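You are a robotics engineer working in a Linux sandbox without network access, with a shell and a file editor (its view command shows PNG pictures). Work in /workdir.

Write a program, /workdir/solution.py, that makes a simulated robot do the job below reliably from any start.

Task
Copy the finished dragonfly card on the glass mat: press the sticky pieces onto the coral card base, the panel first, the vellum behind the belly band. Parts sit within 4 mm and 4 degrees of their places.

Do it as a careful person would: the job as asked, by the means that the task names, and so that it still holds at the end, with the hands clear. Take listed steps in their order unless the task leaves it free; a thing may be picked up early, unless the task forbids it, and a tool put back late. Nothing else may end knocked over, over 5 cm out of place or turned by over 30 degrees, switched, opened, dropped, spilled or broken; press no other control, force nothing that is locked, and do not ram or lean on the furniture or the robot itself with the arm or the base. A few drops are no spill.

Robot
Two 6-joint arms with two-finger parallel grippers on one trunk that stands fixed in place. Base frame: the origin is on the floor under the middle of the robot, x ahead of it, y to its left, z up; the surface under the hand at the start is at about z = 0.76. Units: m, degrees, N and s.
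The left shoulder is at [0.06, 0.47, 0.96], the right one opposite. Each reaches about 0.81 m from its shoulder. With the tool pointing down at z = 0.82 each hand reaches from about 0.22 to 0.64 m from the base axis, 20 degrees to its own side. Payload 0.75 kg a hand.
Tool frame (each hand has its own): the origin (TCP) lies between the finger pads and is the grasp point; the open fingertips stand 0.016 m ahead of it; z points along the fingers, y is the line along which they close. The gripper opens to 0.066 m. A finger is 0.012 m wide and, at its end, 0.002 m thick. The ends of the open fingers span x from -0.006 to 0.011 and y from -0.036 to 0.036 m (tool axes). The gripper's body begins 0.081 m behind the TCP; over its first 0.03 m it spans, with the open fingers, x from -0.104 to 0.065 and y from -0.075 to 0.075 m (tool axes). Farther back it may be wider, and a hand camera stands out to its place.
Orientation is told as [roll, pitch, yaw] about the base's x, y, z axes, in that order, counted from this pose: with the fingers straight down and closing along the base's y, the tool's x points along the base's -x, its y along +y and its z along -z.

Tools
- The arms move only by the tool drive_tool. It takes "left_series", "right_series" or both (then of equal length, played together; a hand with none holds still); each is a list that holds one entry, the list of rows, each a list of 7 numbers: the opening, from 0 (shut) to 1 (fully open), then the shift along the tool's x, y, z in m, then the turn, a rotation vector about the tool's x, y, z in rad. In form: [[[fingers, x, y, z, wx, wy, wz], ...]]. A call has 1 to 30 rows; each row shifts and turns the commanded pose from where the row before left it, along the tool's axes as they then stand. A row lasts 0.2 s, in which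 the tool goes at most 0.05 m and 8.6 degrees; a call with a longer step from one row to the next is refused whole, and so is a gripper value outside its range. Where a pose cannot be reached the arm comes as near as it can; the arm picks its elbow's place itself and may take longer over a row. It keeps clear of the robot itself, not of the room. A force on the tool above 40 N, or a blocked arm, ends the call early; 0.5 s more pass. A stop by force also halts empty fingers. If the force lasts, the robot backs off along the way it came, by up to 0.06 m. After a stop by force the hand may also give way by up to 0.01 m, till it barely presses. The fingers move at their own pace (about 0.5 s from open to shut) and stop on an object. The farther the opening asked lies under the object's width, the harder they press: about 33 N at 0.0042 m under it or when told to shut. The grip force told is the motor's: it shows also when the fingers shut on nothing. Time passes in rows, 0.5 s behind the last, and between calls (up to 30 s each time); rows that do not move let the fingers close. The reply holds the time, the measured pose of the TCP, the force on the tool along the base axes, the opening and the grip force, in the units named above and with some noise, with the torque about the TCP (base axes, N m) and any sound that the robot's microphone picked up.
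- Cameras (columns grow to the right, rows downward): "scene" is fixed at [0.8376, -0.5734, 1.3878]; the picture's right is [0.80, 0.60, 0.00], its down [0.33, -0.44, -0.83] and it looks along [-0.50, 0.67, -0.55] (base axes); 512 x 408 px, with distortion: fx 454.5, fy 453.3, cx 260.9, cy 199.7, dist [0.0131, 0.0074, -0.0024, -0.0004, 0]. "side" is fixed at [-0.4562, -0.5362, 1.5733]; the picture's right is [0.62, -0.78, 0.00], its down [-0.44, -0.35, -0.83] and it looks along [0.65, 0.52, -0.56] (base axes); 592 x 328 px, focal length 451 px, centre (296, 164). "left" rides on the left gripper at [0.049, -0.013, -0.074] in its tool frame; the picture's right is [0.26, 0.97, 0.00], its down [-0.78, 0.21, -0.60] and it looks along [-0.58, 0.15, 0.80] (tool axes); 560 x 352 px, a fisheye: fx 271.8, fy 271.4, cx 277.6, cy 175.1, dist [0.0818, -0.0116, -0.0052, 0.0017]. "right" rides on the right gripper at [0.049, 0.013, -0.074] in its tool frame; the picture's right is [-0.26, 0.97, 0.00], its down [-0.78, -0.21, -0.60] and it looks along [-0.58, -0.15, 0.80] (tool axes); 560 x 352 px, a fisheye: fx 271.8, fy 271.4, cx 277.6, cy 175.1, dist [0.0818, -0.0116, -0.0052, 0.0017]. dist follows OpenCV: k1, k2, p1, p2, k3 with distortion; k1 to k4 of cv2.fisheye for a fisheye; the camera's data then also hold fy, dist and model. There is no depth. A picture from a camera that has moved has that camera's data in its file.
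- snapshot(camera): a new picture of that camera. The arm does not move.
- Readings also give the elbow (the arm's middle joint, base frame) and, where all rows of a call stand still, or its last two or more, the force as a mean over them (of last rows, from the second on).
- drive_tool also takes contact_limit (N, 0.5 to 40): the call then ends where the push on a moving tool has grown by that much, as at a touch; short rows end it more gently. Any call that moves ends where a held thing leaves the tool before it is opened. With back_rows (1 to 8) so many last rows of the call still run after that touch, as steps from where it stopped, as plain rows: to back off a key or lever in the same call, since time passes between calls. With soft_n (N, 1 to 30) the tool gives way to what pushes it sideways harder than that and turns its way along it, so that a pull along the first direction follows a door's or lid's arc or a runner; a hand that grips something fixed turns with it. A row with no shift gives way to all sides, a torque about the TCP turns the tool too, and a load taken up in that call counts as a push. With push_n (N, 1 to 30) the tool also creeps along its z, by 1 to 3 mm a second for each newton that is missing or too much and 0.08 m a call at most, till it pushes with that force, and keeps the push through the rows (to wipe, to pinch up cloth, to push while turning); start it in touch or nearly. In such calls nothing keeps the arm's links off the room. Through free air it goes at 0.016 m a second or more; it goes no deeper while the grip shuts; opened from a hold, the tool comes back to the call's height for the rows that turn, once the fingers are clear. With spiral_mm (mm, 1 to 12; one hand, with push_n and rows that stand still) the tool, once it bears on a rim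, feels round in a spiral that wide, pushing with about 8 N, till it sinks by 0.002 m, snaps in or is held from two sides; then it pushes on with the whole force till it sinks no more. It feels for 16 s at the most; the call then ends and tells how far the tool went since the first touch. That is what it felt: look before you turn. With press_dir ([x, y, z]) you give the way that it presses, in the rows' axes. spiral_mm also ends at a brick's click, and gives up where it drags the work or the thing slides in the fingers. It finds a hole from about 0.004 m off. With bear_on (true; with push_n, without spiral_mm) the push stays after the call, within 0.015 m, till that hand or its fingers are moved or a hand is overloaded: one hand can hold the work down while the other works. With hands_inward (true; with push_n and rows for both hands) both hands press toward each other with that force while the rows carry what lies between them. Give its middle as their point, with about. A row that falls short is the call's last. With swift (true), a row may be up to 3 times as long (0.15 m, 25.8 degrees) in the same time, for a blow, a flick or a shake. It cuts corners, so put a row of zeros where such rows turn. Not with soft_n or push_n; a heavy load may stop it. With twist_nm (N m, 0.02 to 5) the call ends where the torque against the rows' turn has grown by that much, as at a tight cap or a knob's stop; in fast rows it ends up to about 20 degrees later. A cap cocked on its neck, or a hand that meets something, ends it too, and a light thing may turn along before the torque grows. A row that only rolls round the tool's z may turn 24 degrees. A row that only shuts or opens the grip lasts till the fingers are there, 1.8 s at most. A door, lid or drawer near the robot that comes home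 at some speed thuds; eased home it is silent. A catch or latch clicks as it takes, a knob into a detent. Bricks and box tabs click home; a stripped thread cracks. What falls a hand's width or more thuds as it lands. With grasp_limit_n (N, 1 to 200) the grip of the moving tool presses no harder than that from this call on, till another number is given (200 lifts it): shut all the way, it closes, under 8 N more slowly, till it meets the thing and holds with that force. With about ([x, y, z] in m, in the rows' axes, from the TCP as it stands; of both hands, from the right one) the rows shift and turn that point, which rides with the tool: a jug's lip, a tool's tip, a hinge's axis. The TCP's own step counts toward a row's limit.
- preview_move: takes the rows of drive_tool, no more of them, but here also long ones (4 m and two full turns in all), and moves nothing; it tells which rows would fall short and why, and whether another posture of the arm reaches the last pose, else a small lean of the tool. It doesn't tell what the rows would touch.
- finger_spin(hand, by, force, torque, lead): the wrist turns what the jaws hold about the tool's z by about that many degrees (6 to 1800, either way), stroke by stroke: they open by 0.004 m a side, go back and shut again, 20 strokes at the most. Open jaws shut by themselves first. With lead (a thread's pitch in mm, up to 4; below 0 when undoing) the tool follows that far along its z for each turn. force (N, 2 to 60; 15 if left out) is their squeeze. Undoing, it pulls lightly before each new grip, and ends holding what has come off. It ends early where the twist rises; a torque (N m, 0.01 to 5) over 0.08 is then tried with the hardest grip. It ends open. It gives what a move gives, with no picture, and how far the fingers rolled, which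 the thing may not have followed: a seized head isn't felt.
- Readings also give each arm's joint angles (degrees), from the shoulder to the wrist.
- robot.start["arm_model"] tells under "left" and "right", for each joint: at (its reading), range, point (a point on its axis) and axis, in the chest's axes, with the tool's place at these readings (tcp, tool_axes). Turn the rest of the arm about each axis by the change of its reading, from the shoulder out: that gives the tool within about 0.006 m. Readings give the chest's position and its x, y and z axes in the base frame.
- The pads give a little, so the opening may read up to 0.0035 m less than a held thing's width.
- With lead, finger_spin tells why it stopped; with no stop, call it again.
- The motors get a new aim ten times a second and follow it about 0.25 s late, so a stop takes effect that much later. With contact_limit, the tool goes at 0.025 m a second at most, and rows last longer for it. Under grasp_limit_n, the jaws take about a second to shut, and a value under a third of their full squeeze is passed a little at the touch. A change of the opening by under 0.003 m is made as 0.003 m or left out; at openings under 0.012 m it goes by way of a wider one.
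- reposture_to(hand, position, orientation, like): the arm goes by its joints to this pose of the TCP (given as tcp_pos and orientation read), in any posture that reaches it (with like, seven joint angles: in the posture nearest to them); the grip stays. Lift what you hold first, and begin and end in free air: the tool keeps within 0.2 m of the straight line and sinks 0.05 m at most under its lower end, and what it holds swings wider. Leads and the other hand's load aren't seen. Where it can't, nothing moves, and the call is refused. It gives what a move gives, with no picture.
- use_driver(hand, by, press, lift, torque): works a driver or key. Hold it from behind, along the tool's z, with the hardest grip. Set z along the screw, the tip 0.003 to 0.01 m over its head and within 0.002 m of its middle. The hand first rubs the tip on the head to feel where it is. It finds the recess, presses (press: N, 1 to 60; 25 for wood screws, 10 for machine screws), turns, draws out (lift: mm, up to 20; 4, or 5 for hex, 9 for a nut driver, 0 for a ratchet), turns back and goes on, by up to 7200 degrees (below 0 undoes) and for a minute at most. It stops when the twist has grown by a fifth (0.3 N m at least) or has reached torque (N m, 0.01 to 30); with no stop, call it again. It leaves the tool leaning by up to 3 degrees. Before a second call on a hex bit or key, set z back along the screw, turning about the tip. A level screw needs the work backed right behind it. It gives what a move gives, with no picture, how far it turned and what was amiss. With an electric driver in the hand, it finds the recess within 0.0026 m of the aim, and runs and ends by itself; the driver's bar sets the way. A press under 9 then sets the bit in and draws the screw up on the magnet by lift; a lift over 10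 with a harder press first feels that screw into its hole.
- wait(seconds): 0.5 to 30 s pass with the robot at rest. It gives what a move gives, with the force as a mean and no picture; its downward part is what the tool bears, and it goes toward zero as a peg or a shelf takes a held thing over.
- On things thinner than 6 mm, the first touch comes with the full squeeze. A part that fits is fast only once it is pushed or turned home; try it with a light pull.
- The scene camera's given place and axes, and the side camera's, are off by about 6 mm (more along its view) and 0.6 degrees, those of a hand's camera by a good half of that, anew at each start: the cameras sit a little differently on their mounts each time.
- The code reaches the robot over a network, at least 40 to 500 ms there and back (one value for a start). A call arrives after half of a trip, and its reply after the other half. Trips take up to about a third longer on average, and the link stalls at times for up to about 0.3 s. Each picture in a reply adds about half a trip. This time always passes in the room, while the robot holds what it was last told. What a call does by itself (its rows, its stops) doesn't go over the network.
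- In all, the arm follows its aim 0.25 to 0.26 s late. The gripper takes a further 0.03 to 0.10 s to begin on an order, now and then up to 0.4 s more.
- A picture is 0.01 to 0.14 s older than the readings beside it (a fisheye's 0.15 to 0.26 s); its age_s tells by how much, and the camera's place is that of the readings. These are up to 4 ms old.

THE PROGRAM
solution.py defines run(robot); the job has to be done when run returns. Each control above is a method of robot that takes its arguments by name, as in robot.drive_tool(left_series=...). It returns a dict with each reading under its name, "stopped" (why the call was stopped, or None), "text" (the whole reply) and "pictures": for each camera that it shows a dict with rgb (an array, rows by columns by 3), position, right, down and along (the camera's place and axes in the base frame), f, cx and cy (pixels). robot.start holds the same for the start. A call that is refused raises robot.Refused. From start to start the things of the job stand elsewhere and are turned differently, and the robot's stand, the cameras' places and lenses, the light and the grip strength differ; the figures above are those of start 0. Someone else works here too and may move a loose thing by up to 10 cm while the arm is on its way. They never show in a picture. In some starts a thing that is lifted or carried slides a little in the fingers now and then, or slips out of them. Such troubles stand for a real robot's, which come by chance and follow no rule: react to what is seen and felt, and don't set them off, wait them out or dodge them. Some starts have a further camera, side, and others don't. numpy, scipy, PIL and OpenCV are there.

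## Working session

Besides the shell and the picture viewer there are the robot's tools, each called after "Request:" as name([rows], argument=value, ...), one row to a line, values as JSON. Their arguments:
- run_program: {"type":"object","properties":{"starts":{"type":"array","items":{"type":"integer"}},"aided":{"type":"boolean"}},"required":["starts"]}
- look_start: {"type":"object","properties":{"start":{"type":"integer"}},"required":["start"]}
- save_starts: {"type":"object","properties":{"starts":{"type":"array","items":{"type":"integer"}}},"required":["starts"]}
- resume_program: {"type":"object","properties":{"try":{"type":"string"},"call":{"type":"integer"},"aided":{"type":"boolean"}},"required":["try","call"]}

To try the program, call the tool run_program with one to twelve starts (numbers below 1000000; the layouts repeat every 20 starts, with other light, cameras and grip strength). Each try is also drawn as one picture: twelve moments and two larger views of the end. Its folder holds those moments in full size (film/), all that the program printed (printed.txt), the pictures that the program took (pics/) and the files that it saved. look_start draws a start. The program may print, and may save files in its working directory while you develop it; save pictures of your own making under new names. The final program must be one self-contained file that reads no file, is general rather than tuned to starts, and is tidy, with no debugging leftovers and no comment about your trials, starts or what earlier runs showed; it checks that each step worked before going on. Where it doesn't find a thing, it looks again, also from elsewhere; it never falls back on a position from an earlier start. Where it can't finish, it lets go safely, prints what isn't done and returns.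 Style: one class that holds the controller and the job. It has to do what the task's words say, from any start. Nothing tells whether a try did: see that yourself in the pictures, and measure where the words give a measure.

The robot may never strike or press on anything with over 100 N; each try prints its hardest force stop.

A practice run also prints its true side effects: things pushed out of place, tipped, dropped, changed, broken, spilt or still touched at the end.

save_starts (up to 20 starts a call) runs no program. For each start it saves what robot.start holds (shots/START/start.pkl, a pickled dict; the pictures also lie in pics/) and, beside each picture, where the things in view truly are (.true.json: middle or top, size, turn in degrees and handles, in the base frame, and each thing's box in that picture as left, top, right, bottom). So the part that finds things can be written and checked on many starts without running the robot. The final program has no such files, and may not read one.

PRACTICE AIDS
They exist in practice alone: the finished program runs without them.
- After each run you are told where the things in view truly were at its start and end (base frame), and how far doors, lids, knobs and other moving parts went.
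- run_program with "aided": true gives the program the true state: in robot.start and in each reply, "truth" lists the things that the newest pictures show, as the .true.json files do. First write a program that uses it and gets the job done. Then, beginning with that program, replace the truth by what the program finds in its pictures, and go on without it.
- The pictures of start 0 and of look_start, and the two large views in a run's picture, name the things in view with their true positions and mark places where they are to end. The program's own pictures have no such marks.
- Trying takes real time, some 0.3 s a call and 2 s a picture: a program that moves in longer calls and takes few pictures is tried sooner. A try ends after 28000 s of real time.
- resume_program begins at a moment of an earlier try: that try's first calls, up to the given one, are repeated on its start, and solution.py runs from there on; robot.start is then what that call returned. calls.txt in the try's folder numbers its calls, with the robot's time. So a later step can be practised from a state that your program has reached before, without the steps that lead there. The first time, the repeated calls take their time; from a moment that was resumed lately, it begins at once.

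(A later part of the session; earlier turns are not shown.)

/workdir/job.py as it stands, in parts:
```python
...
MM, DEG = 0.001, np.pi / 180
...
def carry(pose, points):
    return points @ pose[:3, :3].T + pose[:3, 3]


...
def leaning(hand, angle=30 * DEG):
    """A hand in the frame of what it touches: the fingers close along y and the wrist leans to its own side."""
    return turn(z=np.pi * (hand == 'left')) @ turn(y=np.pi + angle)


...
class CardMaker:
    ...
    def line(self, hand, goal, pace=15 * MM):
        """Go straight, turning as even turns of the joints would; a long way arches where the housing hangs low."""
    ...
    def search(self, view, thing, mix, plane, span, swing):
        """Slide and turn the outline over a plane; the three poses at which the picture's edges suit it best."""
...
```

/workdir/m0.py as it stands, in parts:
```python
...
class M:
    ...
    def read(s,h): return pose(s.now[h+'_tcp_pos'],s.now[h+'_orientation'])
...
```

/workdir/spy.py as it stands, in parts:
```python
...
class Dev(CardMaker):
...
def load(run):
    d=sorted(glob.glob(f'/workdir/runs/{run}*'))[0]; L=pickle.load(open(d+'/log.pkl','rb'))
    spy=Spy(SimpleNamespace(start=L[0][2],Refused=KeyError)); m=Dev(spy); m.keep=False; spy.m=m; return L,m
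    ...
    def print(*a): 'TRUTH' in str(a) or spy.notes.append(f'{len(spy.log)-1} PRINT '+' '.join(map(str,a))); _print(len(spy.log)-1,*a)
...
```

```bash
cd /workdir && cat > t93.py <<'EOF'
exec(open('job.py').read()); exec(open('spy.py').read())
L,m=load('058_start3'); k=9; im=np.full((620,1800,3),255,np.uint8)
for j,n in enumerate(('large dragonfly','small dragonfly','butterfly')):
    t=m.things[n]; ring=np.vstack([t.corners,t.corners[:1]]); P=np.vstack([np.linspace(a,b,40) for a,b in zip(ring[:-1],ring[1:])])
    P=carry(inv(t.grip),np.pad(P,((0,0),(0,1))))[:,:2]/MM
    H=leaning('right'); ex=H[:3,0]; print(n,'tool x in grip frame',ex.round(2),'z',H[:3,2].round(2))
    px=lambda p:(int(300+600*j+p[0]*k),int(310-p[1]*k))
    for p in P: cv2.circle(im,px(p),1,(0,0,0),-1)
    for d,c in ((t.depth/MM-2,(200,200,200)),(t.depth/MM,(255,0,0)),(t.depth/MM+1.5,(0,0,255)),(t.depth/MM+3,(0,160,0))):
        lo,hi=-min(d/np.tan(30*DEG),13),d*np.tan(30*DEG)
        s=P[(P[:,0]>lo)&(P[:,0]<hi)]; print('  depth',d,'window',round(lo,1),round(hi,1),'y',s[:,1].min().round(1),s[:,1].max().round(1),'at x',s[s[:,1].argmin(),0].round(1),s[s[:,1].argmax(),0].round(1))
        for x in (lo,hi): cv2.line(im,px((x,-32)),px((x,32)),c,1)
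cv2.imwrite('v/a.png',im)
EOF
python t93.py
cat > t94.py <<'EOF'
import glob,re,sys,numpy as np,collections
R=collections.defaultdict(list)
for d in sorted(sum((glob.glob(f'runs/{a}*') for a in sys.argv[1:]),[])):
    try: N=open(d+'/notes.txt').read().split('\n')
    except: continue
    last={}
    for l in N:
        m=re.search(r'in_place (.*) (True|False) \[(.*)\]',l)
        if m and m.group(2)=='True': last[m.group(1)]=np.array(m.group(3).split(),float)[[0,1,5]]
    for n,v in last.items(): R[n].append(v)
np.set_printoptions(precision=2,suppress=True)
for n,r in R.items(): r=np.array(r); print(n,len(r),r.mean(0),r.std(0),np.sort(np.hypot(r[:,0],r[:,1]))[-3:])
EOF
python t94.py 053 054 055 057 058
```

```text
large dragonfly tool x in grip frame [-0.87  0.    0.5 ] z [-0.5   0.   -0.87]
  depth 2.5 window -4.3 1.4 y -23.8 19.4 at x -1.4 -2.9
  depth 4.5 window -7.8 2.6 y -23.8 19.4 at x -1.4 -2.9
  depth 6.0 window -10.4 3.5 y -23.8 19.4 at x -1.4 -2.9
  depth 7.5 window -13.0 4.3 y -23.8 20.3 at x -1.4 -12.9
small dragonfly tool x in grip frame [-0.87  0.    0.5 ] z [-0.5   0.   -0.87]
  depth 2.0 window -3.5 1.2 y -11.7 10.3 at x 0.0 -0.6
  depth 4.0 window -6.9 2.3 y -11.7 10.3 at x 0.0 -0.6
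  depth 5.5 window -9.5 3.2 y -11.7 10.9 at x 0.0 -9.4
  depth 7.0 window -12.1 4.0 y -11.7 11.4 at x 0.0 -12.1
butterfly tool x in grip frame [-0.87  0.    0.5 ] z [-0.5   0.   -0.87]
  depth 2.0 window -3.5 1.2 y -9.4 9.1 at x -3.5 -3.5
  depth 4.0 window -6.9 2.3 y -10.1 9.8 at x -6.3 -6.9
  depth 5.5 window -9.5 3.2 y -10.1 9.9 at x -6.3 -7.9
  depth 7.0 window -12.1 4.0 y -10.1 10.0 at x -6.3 4.0
panel 38 [ 0.87  0.07 -0.13] [0.68 1.03 0.71] [2.2  2.39 2.91]
vellum 38 [-0.21 -0.51  0.07] [1.   0.79 0.23] [2.28 2.42 2.42]
band 35 [-0.48  0.17  0.08] [0.99 0.73 0.43] [2.15 2.21 2.26]
large dragonfly 33 [-0.03 -0.15  0.17] [0.87 0.87 0.39] [1.94 2.05 2.33]
label 30 [-0.06 -0.14 -0.15] [0.98 1.   0.39] [2.43 2.65 2.67]
small dragonfly 26 [-0.04  0.14  0.17] [0.77 0.75 0.48] [1.7  1.92 2.12]
butterfly 22 [-0.3   0.38  0.43] [0.85 0.88 0.45] [1.8  1.93 2.16]
```

View /workdir/v/a.png

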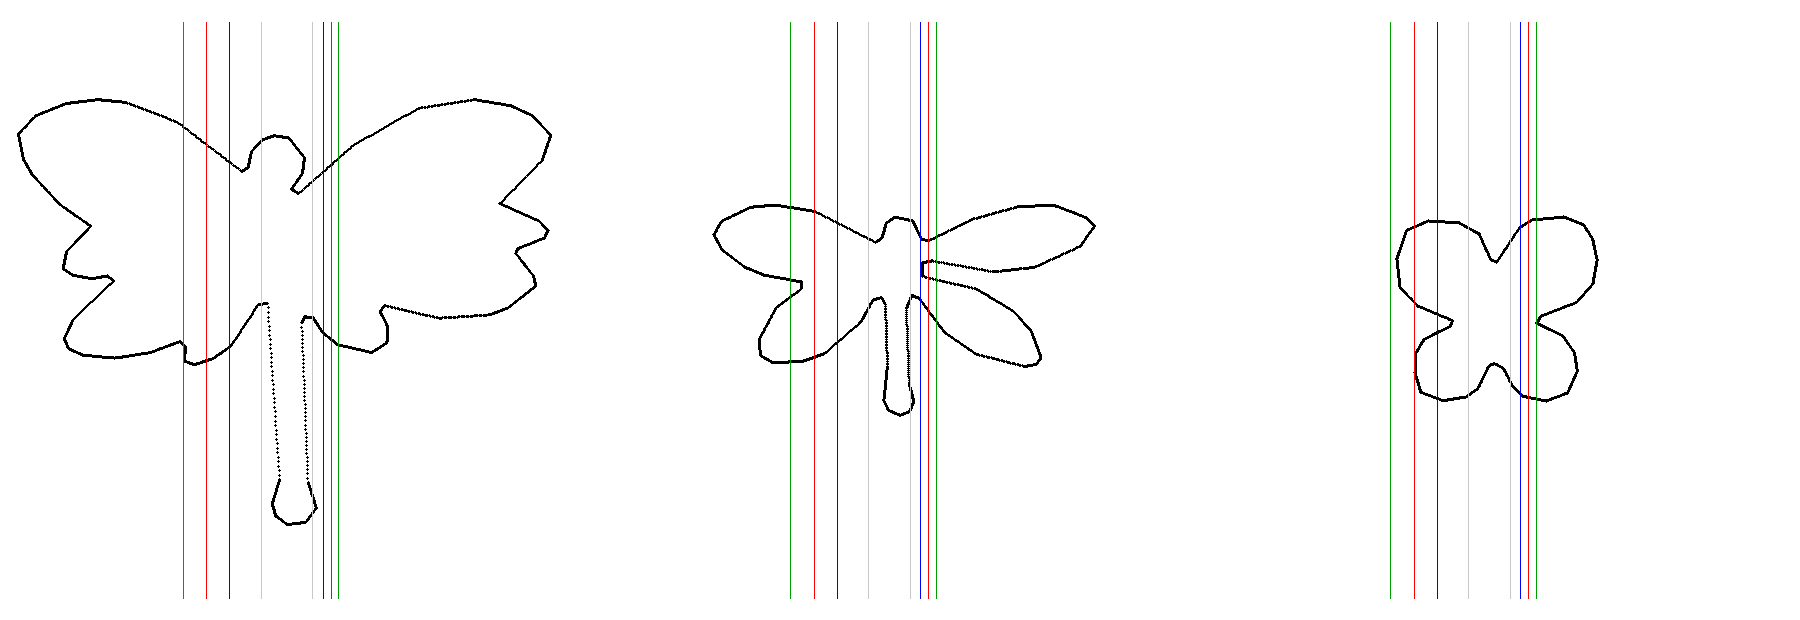

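```bash
cd /workdir; wc job.py; cmp job.py solution.py && echo same; sed -n 1,330p job.py
```

```text
 1130  6986 61932 job.py
same
"""Assemble the dragonfly card: the panel goes on with the left hand, the toppers with the right.

The joints read some degrees off and stick, so the hand cameras lead: each picture is fitted to the known
outlines, and one Kalman filter tracks the joints' offsets, the cameras' mounts and the poses of all things.
A thing's frame lies in the middle of its top face, x to the robot's right and y away from it.
A hand's frame has the tool's axes and lies at the corner of the fingertips that leads when the hand leans.
"""
from contextlib import contextmanager, suppress
from itertools import product
from types import SimpleNamespace

import cv2
import numpy as np
from numpy.linalg import inv, norm
from scipy.optimize import lsq_linear
from scipy.spatial.transform import Rotation

MM, DEG = 0.001, np.pi / 180
HANDS = ('left', 'right')
JOINTS = [0, 1, 3, 4, 5, 6]
SHOULDER = np.eye(6)[1]
EASY_RANGE = np.radians([(-100, 100), (-60, 67), (30, 165), (-170, 170), (15, 120), (-172, 172)])
MISS_WEIGHT = np.array([100, 100, 100, 1, 1, 5])
STIFFNESS = np.array([43, 130, 227, 10, 37, 10])
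TIP = np.array([-1.7, 0, 15.6]) * MM
PAD_MIDDLE = 5.1 * MM
FULL_OPENING = 66 * MM
HOUSING = np.array([(-102, -75, -97), (-102, 75, -97)]) * MM

BOARD_TOP, CARD_TOP, POST_TOP, PANEL_TOP = 0.768, 0.778, 0.7818, 0.800
CROSSING, LOOKOUT, PARKED = 0.806, 0.960, 0.990
PANEL_WIDTH, PANEL_THICKNESS, PANEL_OVERHANG = 123 * MM, 2 * MM, 12 * MM
PANEL_TILT = 32 * DEG
PRESS_FORCE, GRIP_FORCE, HOLD_FORCE = 8, 5, 10
TRIES, TIGHTEST, LOOSEST, TOLERANCE = 14, 2.5, 3.6, 4

# Outlines of the die-cuts in tenths of a millimetre, counter-clockwise round their middles.
BUTTERFLY = """-44,124 -70,103 -84,74 -78,46 -54,12 -59,8 -92,11 -109,2 -120,-15 -126,-37 -110,-58 -86,-68
    -70,-67 -46,-52 -40,-53 -34,-63 -36,-85 -32,-101 -13,-119 12,-124 34,-109 42,-90 41,-68 24,-40 32,-36
    74,-44 100,-36 118,-16 126,6 126,25 112,44 80,60 64,60 22,41 18,47 22,78 10,100 -18,120"""
SMALL_DRAGONFLY = """193,136 180,141 142,140 106,123 65,91 29,50 21,49 4,64 -16,60 -22,50 -20,33 -25,26
    -100,32 -143,22 -168,9 -192,-18 -194,-35 -179,-47 -149,-55 -125,-55 -84,-46 -81,-53 -99,-83 -103,-123
    -95,-139 -80,-141 -50,-128 -30,-110 -6,-62 -3,-34 5,-28 12,-34 40,-96 51,-133 60,-141 74,-141 82,-133
    82,-121 70,-105 35,-29 35,-13 44,-13 84,-37 126,-46 181,-38 192,-31 194,-22 173,1 146,14 99,21 38,11
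    32,25 41,31 109,46 149,68 187,109"""
LARGE_DRAGONFLY = """-249,256 -255,228 -253,209 -238,166 -216,130 -252,115 -263,99 -256,88 -238,76 -221,72
    -217,64 -275,43 -293,27 -293,15 -281,2 -250,-15 -212,-25 -176,-27 -173,-34 -180,-49 -172,-57 -150,-59
    -126,-54 -80,-24 -70,-27 -136,-212 -154,-233 -156,-247 -148,-261 -128,-267 -111,-257 -108,-227 -44,-62
    -38,-57 -30,-62 -27,-81 -17,-100 14,-123 34,-120 42,-104 41,-85 48,-81 98,-118 151,-137 173,-138
    211,-128 213,-117 205,-86 209,-82 241,-83 248,-77 243,-63 211,-28 273,-3 293,19 283,47 265,67 231,89
    170,105 87,96 10,71 5,79 23,90 32,105 25,132 11,141 -3,142 -19,135 -30,120 -38,119 -82,198 -126,241
    -153,256 -187,266 -223,267"""

# The pearls on the panel, in mm from its middle.
PEARLS = [(-2.4, -12.7), (23.9, -5.1), (-53.3, 2.2), (-9.2, 23.4), (52, 30.7), (17, 31.9), (-47.8, 52), (-1.1, 76.1)]

# The parts in the order of work, in mm and degrees. colours: mixes of red, green and blue that are higher inside
# the outline than outside; place: the top's middle on the model card; spots: where to press; seat: the post on
# the topper board; grip: x, y and turn; width and depth: of that grip; droop: how far it hangs down when held;
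# overlaps: the patterned parts that it comes to lie on.
PALE_PINK = [(-0.4, 1, 0), (1, -0.7, 0)]
PARTS = {
    'panel': dict(outline=(123, 173), colours=[(1, -1, 0)], thickness=2, place=(0, 0, 2),
                  spots=[(0, 0), (0, 60), (0, -60)]),
    'vellum': dict(outline=(123, 27), colours=PALE_PINK, thickness=0.4, place=(0, -44, 2.5),
                   spots=[(0, 0), (-25, 0), (-50, 0), (25, 0), (50, 0)],
                   seat=(0, -75), grip=(26, 0, 0), width=27, depth=8.5, droop=55),
    'band': dict(outline=(123, 27), colours=[(0.1, -1, 0.6)], thickness=0.7, place=(0, -44, 3.2),
                 spots=[(0, 0), (-40, 0), (40, 0)], seat=(0, -20), grip=(0, 0, 0), width=26.5, depth=3),
    'large dragonfly': dict(outline=LARGE_DRAGONFLY, colours=PALE_PINK, thickness=4, place=(-28.5, -28.2, 6.8),
                            spots=[(-3, 5)], seat=(-52, 56), grip=(-4, -4.8, -23.5), width=46.5, depth=4.5,
                            overlaps=['band']),
    'label': dict(outline=(55, 13.5), colours=[(-0.75, 0.5, 0.5), (1.5, -2.5, 1.5)], thickness=2.5,
                  place=(34.2, 48.7, 4.5), spots=[(0, 0)], seat=(55, 35), grip=(0, 0, 0), width=13, depth=3),
    'small dragonfly': dict(outline=SMALL_DRAGONFLY, colours=PALE_PINK, thickness=4, place=(32, 11.9, 6),
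                            spots=[(3, -1)], seat=(52, 84), grip=(2.9, -3.3, 22.5), width=22.5, depth=4),
    'butterfly': dict(outline=BUTTERFLY, colours=PALE_PINK, thickness=4, place=(-30.6, 57.1, 6),
                      spots=[(0, 1)], seat=(98, -50), grip=(-0.3, -0.6, -32), width=18.5, depth=4),
}
BASES = {
    'card': dict(outline=(133, 181), colours=[(1, -0.5, 0)]),
    'board': dict(outline=(240, 200), colours=[(0, 0, -1)]),
}

# A finger's silhouette as its camera sees it, in mm (the hand's frame, y counted outward from the pad).
FINGER_EDGES = [((9.85, 2.43, -1.09), (17.24, 17.99, -37.46)),
                ((5.54, 0, -0.1), (0.51, 0, -0.5)),
                ((-0.14, -0.05, -1.04), (-14.8, 4.02, -41.55))]
FINGER_MIDDLE = (4.7, 8, -17.6)
FINGER_SHADOW = [(10.2, 2, 0.3), (10.2, 0, 0.3), (0, 0, -0.1), (-14.8, 4, -41.6), (-29.3, 8, -81.6), (-58.3, 8, -115.6),
                 (-58.3, 90, -115.6), (23.7, 90, -50.6), (23.7, 27, -45.6), (17.2, 18, -37.6)]


def frame(axes, origin):
    return np.vstack([np.column_stack([axes, origin]), [0, 0, 0, 1]])


def rotation(vector):
    return cv2.Rodrigues(np.array(vector, float))[0]


def shift(x=0.0, y=0.0, z=0.0):
    return frame(np.eye(3), [x, y, z])


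def turn(x=0.0, y=0.0, z=0.0):
    return frame(rotation([x, y, z]), [0, 0, 0])


def step_of(pose):
    """A pose as shift and rotation vector."""
    return np.r_[pose[:3, 3], Rotation.from_matrix(pose[:3, :3]).as_rotvec()]


def pose_of(step):
    return frame(rotation(step[3:]), step[:3])


def gap(start, goal):
    """The shift and the turn, along the base's axes, from one pose to another."""
    return np.r_[goal[:3, 3] - start[:3, 3], step_of(goal @ inv(start))[3:]]


def carry(pose, points):
    return points @ pose[:3, :3].T + pose[:3, 3]


def unit(vectors):
    return vectors / (norm(vectors, axis=-1, keepdims=True) + 1e-12)


def level(x, y, z):
    """The frame of a thing that lies square to the robot."""
    return shift(x, y, z) @ turn(z=-90 * DEG)


def levelled(pose):
    return shift(*pose[:3, 3]) @ turn(z=np.arctan2(pose[1, 0], pose[0, 0]))


def leaning(hand, angle=30 * DEG):
    """A hand in the frame of what it touches: the fingers close along y and the wrist leans to its own side."""
    return turn(z=np.pi * (hand == 'left')) @ turn(y=np.pi + angle)


def spread(slide, lift, tilt, spin):
    """The doubt about a flat thing's pose, from millimetres and degrees."""
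    return np.array([slide * MM, slide * MM, lift * MM, tilt * DEG, tilt * DEG, spin * DEG])


def eased(count):
    parts = np.linspace(0, 1, count + 1)[1:]
    return parts ** 2 * (3 - 2 * parts)


class CardMaker:
    """A step that goes wrong raises InterruptedError and is tried afresh; a RuntimeError ends the job."""

    def __init__(self, robot):
        self.robot = robot
        self.now = robot.start
        self.arms = {hand: self.make_arm(hand) for hand in HANDS}
        self.things = {}
        self.slots = {}
        self.doubt = np.zeros((0, 0))
        for hand in HANDS:
            self.add_unknown((hand, 'joints'), np.array([1, 1, 1, 3, 3, 3]) * DEG)
            self.add_unknown((hand, 'camera'), np.r_[3 * MM, 3 * MM, 6 * MM, [0.4 * DEG] * 3])
        for name, facts in {**BASES, **PARTS}.items():
            self.add_thing(name, **facts)
        self.add_unknown('fingers', np.zeros(6))
        self.allowance = np.eye(4)

    # ---------------------------------------------------------------- kinematics

    def make_arm(self, hand):
        model = self.now['arm_model'][hand]
        chest = np.array(self.now['chest position'])
        picture = self.now['pictures'][hand]
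        camera_axes = Rotation.from_matrix(np.transpose([picture['right'], picture['down'], picture['along']]))
        tool_axes = Rotation.from_matrix(np.transpose(model['tool_axes']))
        return SimpleNamespace(
            at=np.radians(model['at'])[JOINTS], limits=np.radians(model['range'])[JOINTS],
            points=np.array(model['point'])[JOINTS] + chest, axes=unit(np.array(model['axis'])[JOINTS]),
            tip=frame(tool_axes.as_matrix(), model['tcp'] + chest) @ shift(*TIP),
            mount=inv(self.reading(hand)) @ frame(camera_axes.as_matrix(), picture['position']), aligned=False,
            offsets=np.zeros(6), aim=self.reading(hand), grip=1.0,
            slack=np.radians([[0, -0.95, -0.55, 0, 0, 0], [0.15, 1.05, 0.33, 0, 0, 0]]).T,
            slack_doubt=np.array([np.diag([0.5, width]) ** 2 for width in (0.1, 0.4, 0.15, 0, 0, 0)]) * DEG ** 2)

    def reading(self, hand):
        axes = Rotation.from_euler('xyz', self.now[hand + '_orientation'], degrees=True).as_matrix() * [-1, 1, -1]
        return frame(axes, self.now[hand + '_tcp_pos']) @ shift(*TIP)

    def forward(self, hand, angles):
        """The hand's pose at these joint angles, and its Jacobian."""
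        arm = self.arms[hand]
        pose, points, axes = np.eye(4), [], []
        for point, axis, angle in zip(arm.points, arm.axes, angles - arm.at):
            points.append(carry(pose, point))
            axes.append(pose[:3, :3] @ axis)
            swing = rotation(axis * angle)
            pose = pose @ frame(swing, point - swing @ point)
        pose = pose @ arm.tip
        return pose, np.hstack([np.cross(axes, pose[:3, 3] - points), axes]).T

    def angles(self, hand):
        """The joint readings, sharpened by the finer reading of the tool's pose."""
        angles = np.radians(self.now[hand + '_joint angles'])[JOINTS]
        pose, jacobian = self.forward(hand, angles)
        weight = np.repeat([7.0, 1.2], 3)
        system = np.vstack([jacobian * weight[:, None], np.eye(6)])
        target = np.r_[gap(pose, self.reading(hand)) * weight, np.zeros(6)]
        return angles + np.linalg.lstsq(system, target, rcond=None)[0]

    def stance(self, hand, angles=None):
        """The hand's true pose and Jacobian at these readings or the present ones, as far as pictures have shown."""
        return self.forward(hand, (self.angles(hand) if angles is None else angles) + self.arms[hand].offsets)

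    def inverse(self, hand, goal, angles=None):
        """The readings that bring the hand nearest to a pose; at the end of a joint's range it tilts."""
        angles = np.clip(self.angles(hand) if angles is None else angles, *EASY_RANGE.T)
        for _ in range(40):
            pose, jacobian = self.stance(hand, angles)
            bounds = np.clip(EASY_RANGE.T - angles, -0.2, 0.2)
            change = lsq_linear(jacobian * MISS_WEIGHT[:, None], gap(pose, goal) * MISS_WEIGHT, bounds, 'bvls').x
            angles = angles + change
            if np.abs(change).max() < 1e-4:
                break
        return angles

    def posture_for(self, hand, goal):
        """The same from the present readings, unless the wrist gets nearer when it is unwound first."""
        present = self.angles(hand)
        unwound = np.r_[present[:3], 0, 50 * DEG, present[3] + present[5]]
        postures = [self.inverse(hand, goal, seed) for seed in (present, unwound)]
        kept, fresh = (norm(gap(self.stance(hand, angles)[0], goal) * MISS_WEIGHT) for angles in postures)
        return postures[int(fresh < kept - 3 * DEG)]

    def nearest(self, hand, goal):
        return self.stance(hand, self.posture_for(hand, goal))[0]

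    # ---------------------------------------------------------------- motion

    def command(self, hand, aims, **options):
        arm, rows = self.arms[hand], []
        for aim in aims:
            step = step_of(shift(*TIP) @ inv(arm.aim) @ aim @ shift(*-TIP))
            count = int(max(1, np.ceil(norm(step[:3]) / 0.048), np.ceil(norm(step[3:]) / 0.145)))
            step /= count
            rows += [[arm.grip, *rotation(step[3:] * i).T @ step[:3], *step[3:]] for i in range(count)]
            arm.aim = aim
        for first in range(0, len(rows), 30):
            series = [np.array(rows[first:first + 30]).tolist()]
            self.now = self.robot.drive_tool(**{hand + '_series': series}, **options)
            if self.now['stopped']:
                arm.aim = self.forward(hand, self.aim_for(hand, self.angles(hand), 0))[0]
                arm.slack_doubt[:, 0, 0] += (0.5 * DEG) ** 2
                raise InterruptedError(self.now['stopped'])

    def load_on(self, hand, angles):
        """The shoulder's sag and friction grow with the arm's reach."""
        reach = norm(self.forward(hand, angles)[1][:2, 0])
        return 1 + SHOULDER * (reach - 0.55) / 0.7

    def aim_for(self, hand, angles, way):
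        """A joint rests short of its aim by a sag, and by its friction in the way that it went."""
        arm = self.arms[hand]
        aim = angles + (arm.slack[:, 0] + way * arm.slack[:, 1]) * self.load_on(hand, angles)
        return np.clip(aim, arm.limits[:, 0] + DEG, arm.limits[:, 1] - DEG)

    def follow(self, hand, path, free=True):
        """Lead the joints through a list of readings. In free air they are left relaxed, so that they don't creep."""
        start = mark = self.angles(hand)
        aims, way, run = [], np.zeros(6), np.zeros(6)
        for angles in path:
            moves = np.abs(angles - mark) > 0.03 * DEG
            turned = moves & (np.sign(angles - mark) != way)
            way = np.where(turned, np.sign(angles - mark), way)
            run = np.where(turned, 0, run) + moves * np.abs(angles - mark)
            mark = np.where(moves, angles, mark)
            aims.append(self.aim_for(hand, angles, way))
        aims += [aims[-1]] * 2
        rest = [self.aim_for(hand, path[-1], 0)] * free
        self.command(hand, [self.forward(hand, aim)[0] for aim in aims + rest])
        if free:
            self.learn_slack(hand, aims[-1], self.angles(hand) - start, way, run)

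    def learn_slack(self, hand, aimed, moved, way, run):
        arm, angles = self.arms[hand], self.angles(hand)
        drift = 0.04 * DEG + 0.015 * norm(moved[1:3]) + 0.004 * norm(moved)
        for joint, seen in enumerate((aimed - angles) / self.load_on(hand, angles)):
            sticky = arm.slack[joint, 1] > 0
            crept = run[joint] == 0 and abs(moved[joint]) > 0.2 * DEG
            row = np.array([1, np.sign(moved[joint]) if crept else way[joint]])
            doubt = arm.slack_doubt[joint] + np.diag([1, 0.1 * sticky]) * drift ** 2
            if sticky and run[joint] > 0 and moved[joint] * way[joint] < 0.03 * DEG and abs(moved[joint]) < 0.2 * DEG:
                arm.slack[joint] += np.array([way[joint], 0.5]) * np.clip(run[joint], 0.1 * DEG, 0.2 * DEG) / 2
            elif run[joint] > 0 or crept or not sticky:
                limit = 0.15 * DEG + 0.5 * abs(moved[joint]) if sticky else 2 * DEG
                gain = doubt @ row / (row @ doubt @ row + ((0.08 if sticky else 0.25) * DEG) ** 2)
                arm.slack[joint] += gain * np.clip(seen - row @ arm.slack[joint], -limit, limit)
                doubt = doubt - np.outer(gain, row @ doubt)
            arm.slack[joint] = np.clip(arm.slack[joint], np.radians([-4, 0.02 * sticky]), np.radians([4, 2.5]))
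            arm.slack_doubt[joint] = doubt

    def glide(self, hand, end, pace=30 * MM):
        """Turn each joint evenly, so that the hand goes by about pace a row."""
        start = self.angles(hand)
        count = int(np.abs(end - start).max() * 0.55 / pace) + 2
        self.follow(hand, start + np.outer(eased(count), end - start))

    def trace(self, hand, poses):
        path = [self.angles(hand)]
        for pose in poses:
            path.append(self.inverse(hand, pose, path[-1]))
        self.follow(hand, path[1:])

    def line(self, hand, goal, pace=15 * MM):
        """Go straight, turning as even turns of the joints would; a long way arches where the housing hangs low."""
        start, end = self.angles(hand), self.posture_for(hand, goal)
        first, last = self.stance(hand)[0], self.stance(hand, end)[0]
        if norm(gap(last, goal)[:3]) > 10 * MM:
            raise InterruptedError(f'the {hand} hand cannot reach there')
        way, path = gap(first, last)[:3], []
        room = max(0, norm(way) - 0.08)
        for part in eased(int(max(norm(way), np.abs(end - start).max() * 0.15) / pace) + 2):
            angles = start + (end - start) * part
            pose = frame(self.stance(hand, angles)[0][:3, :3], first[:3, 3] + way * part)
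            arch = np.clip(POST_TOP + 12 * MM - carry(pose, HOUSING)[:, 2].min(), 0, room * part * (1 - part))
```

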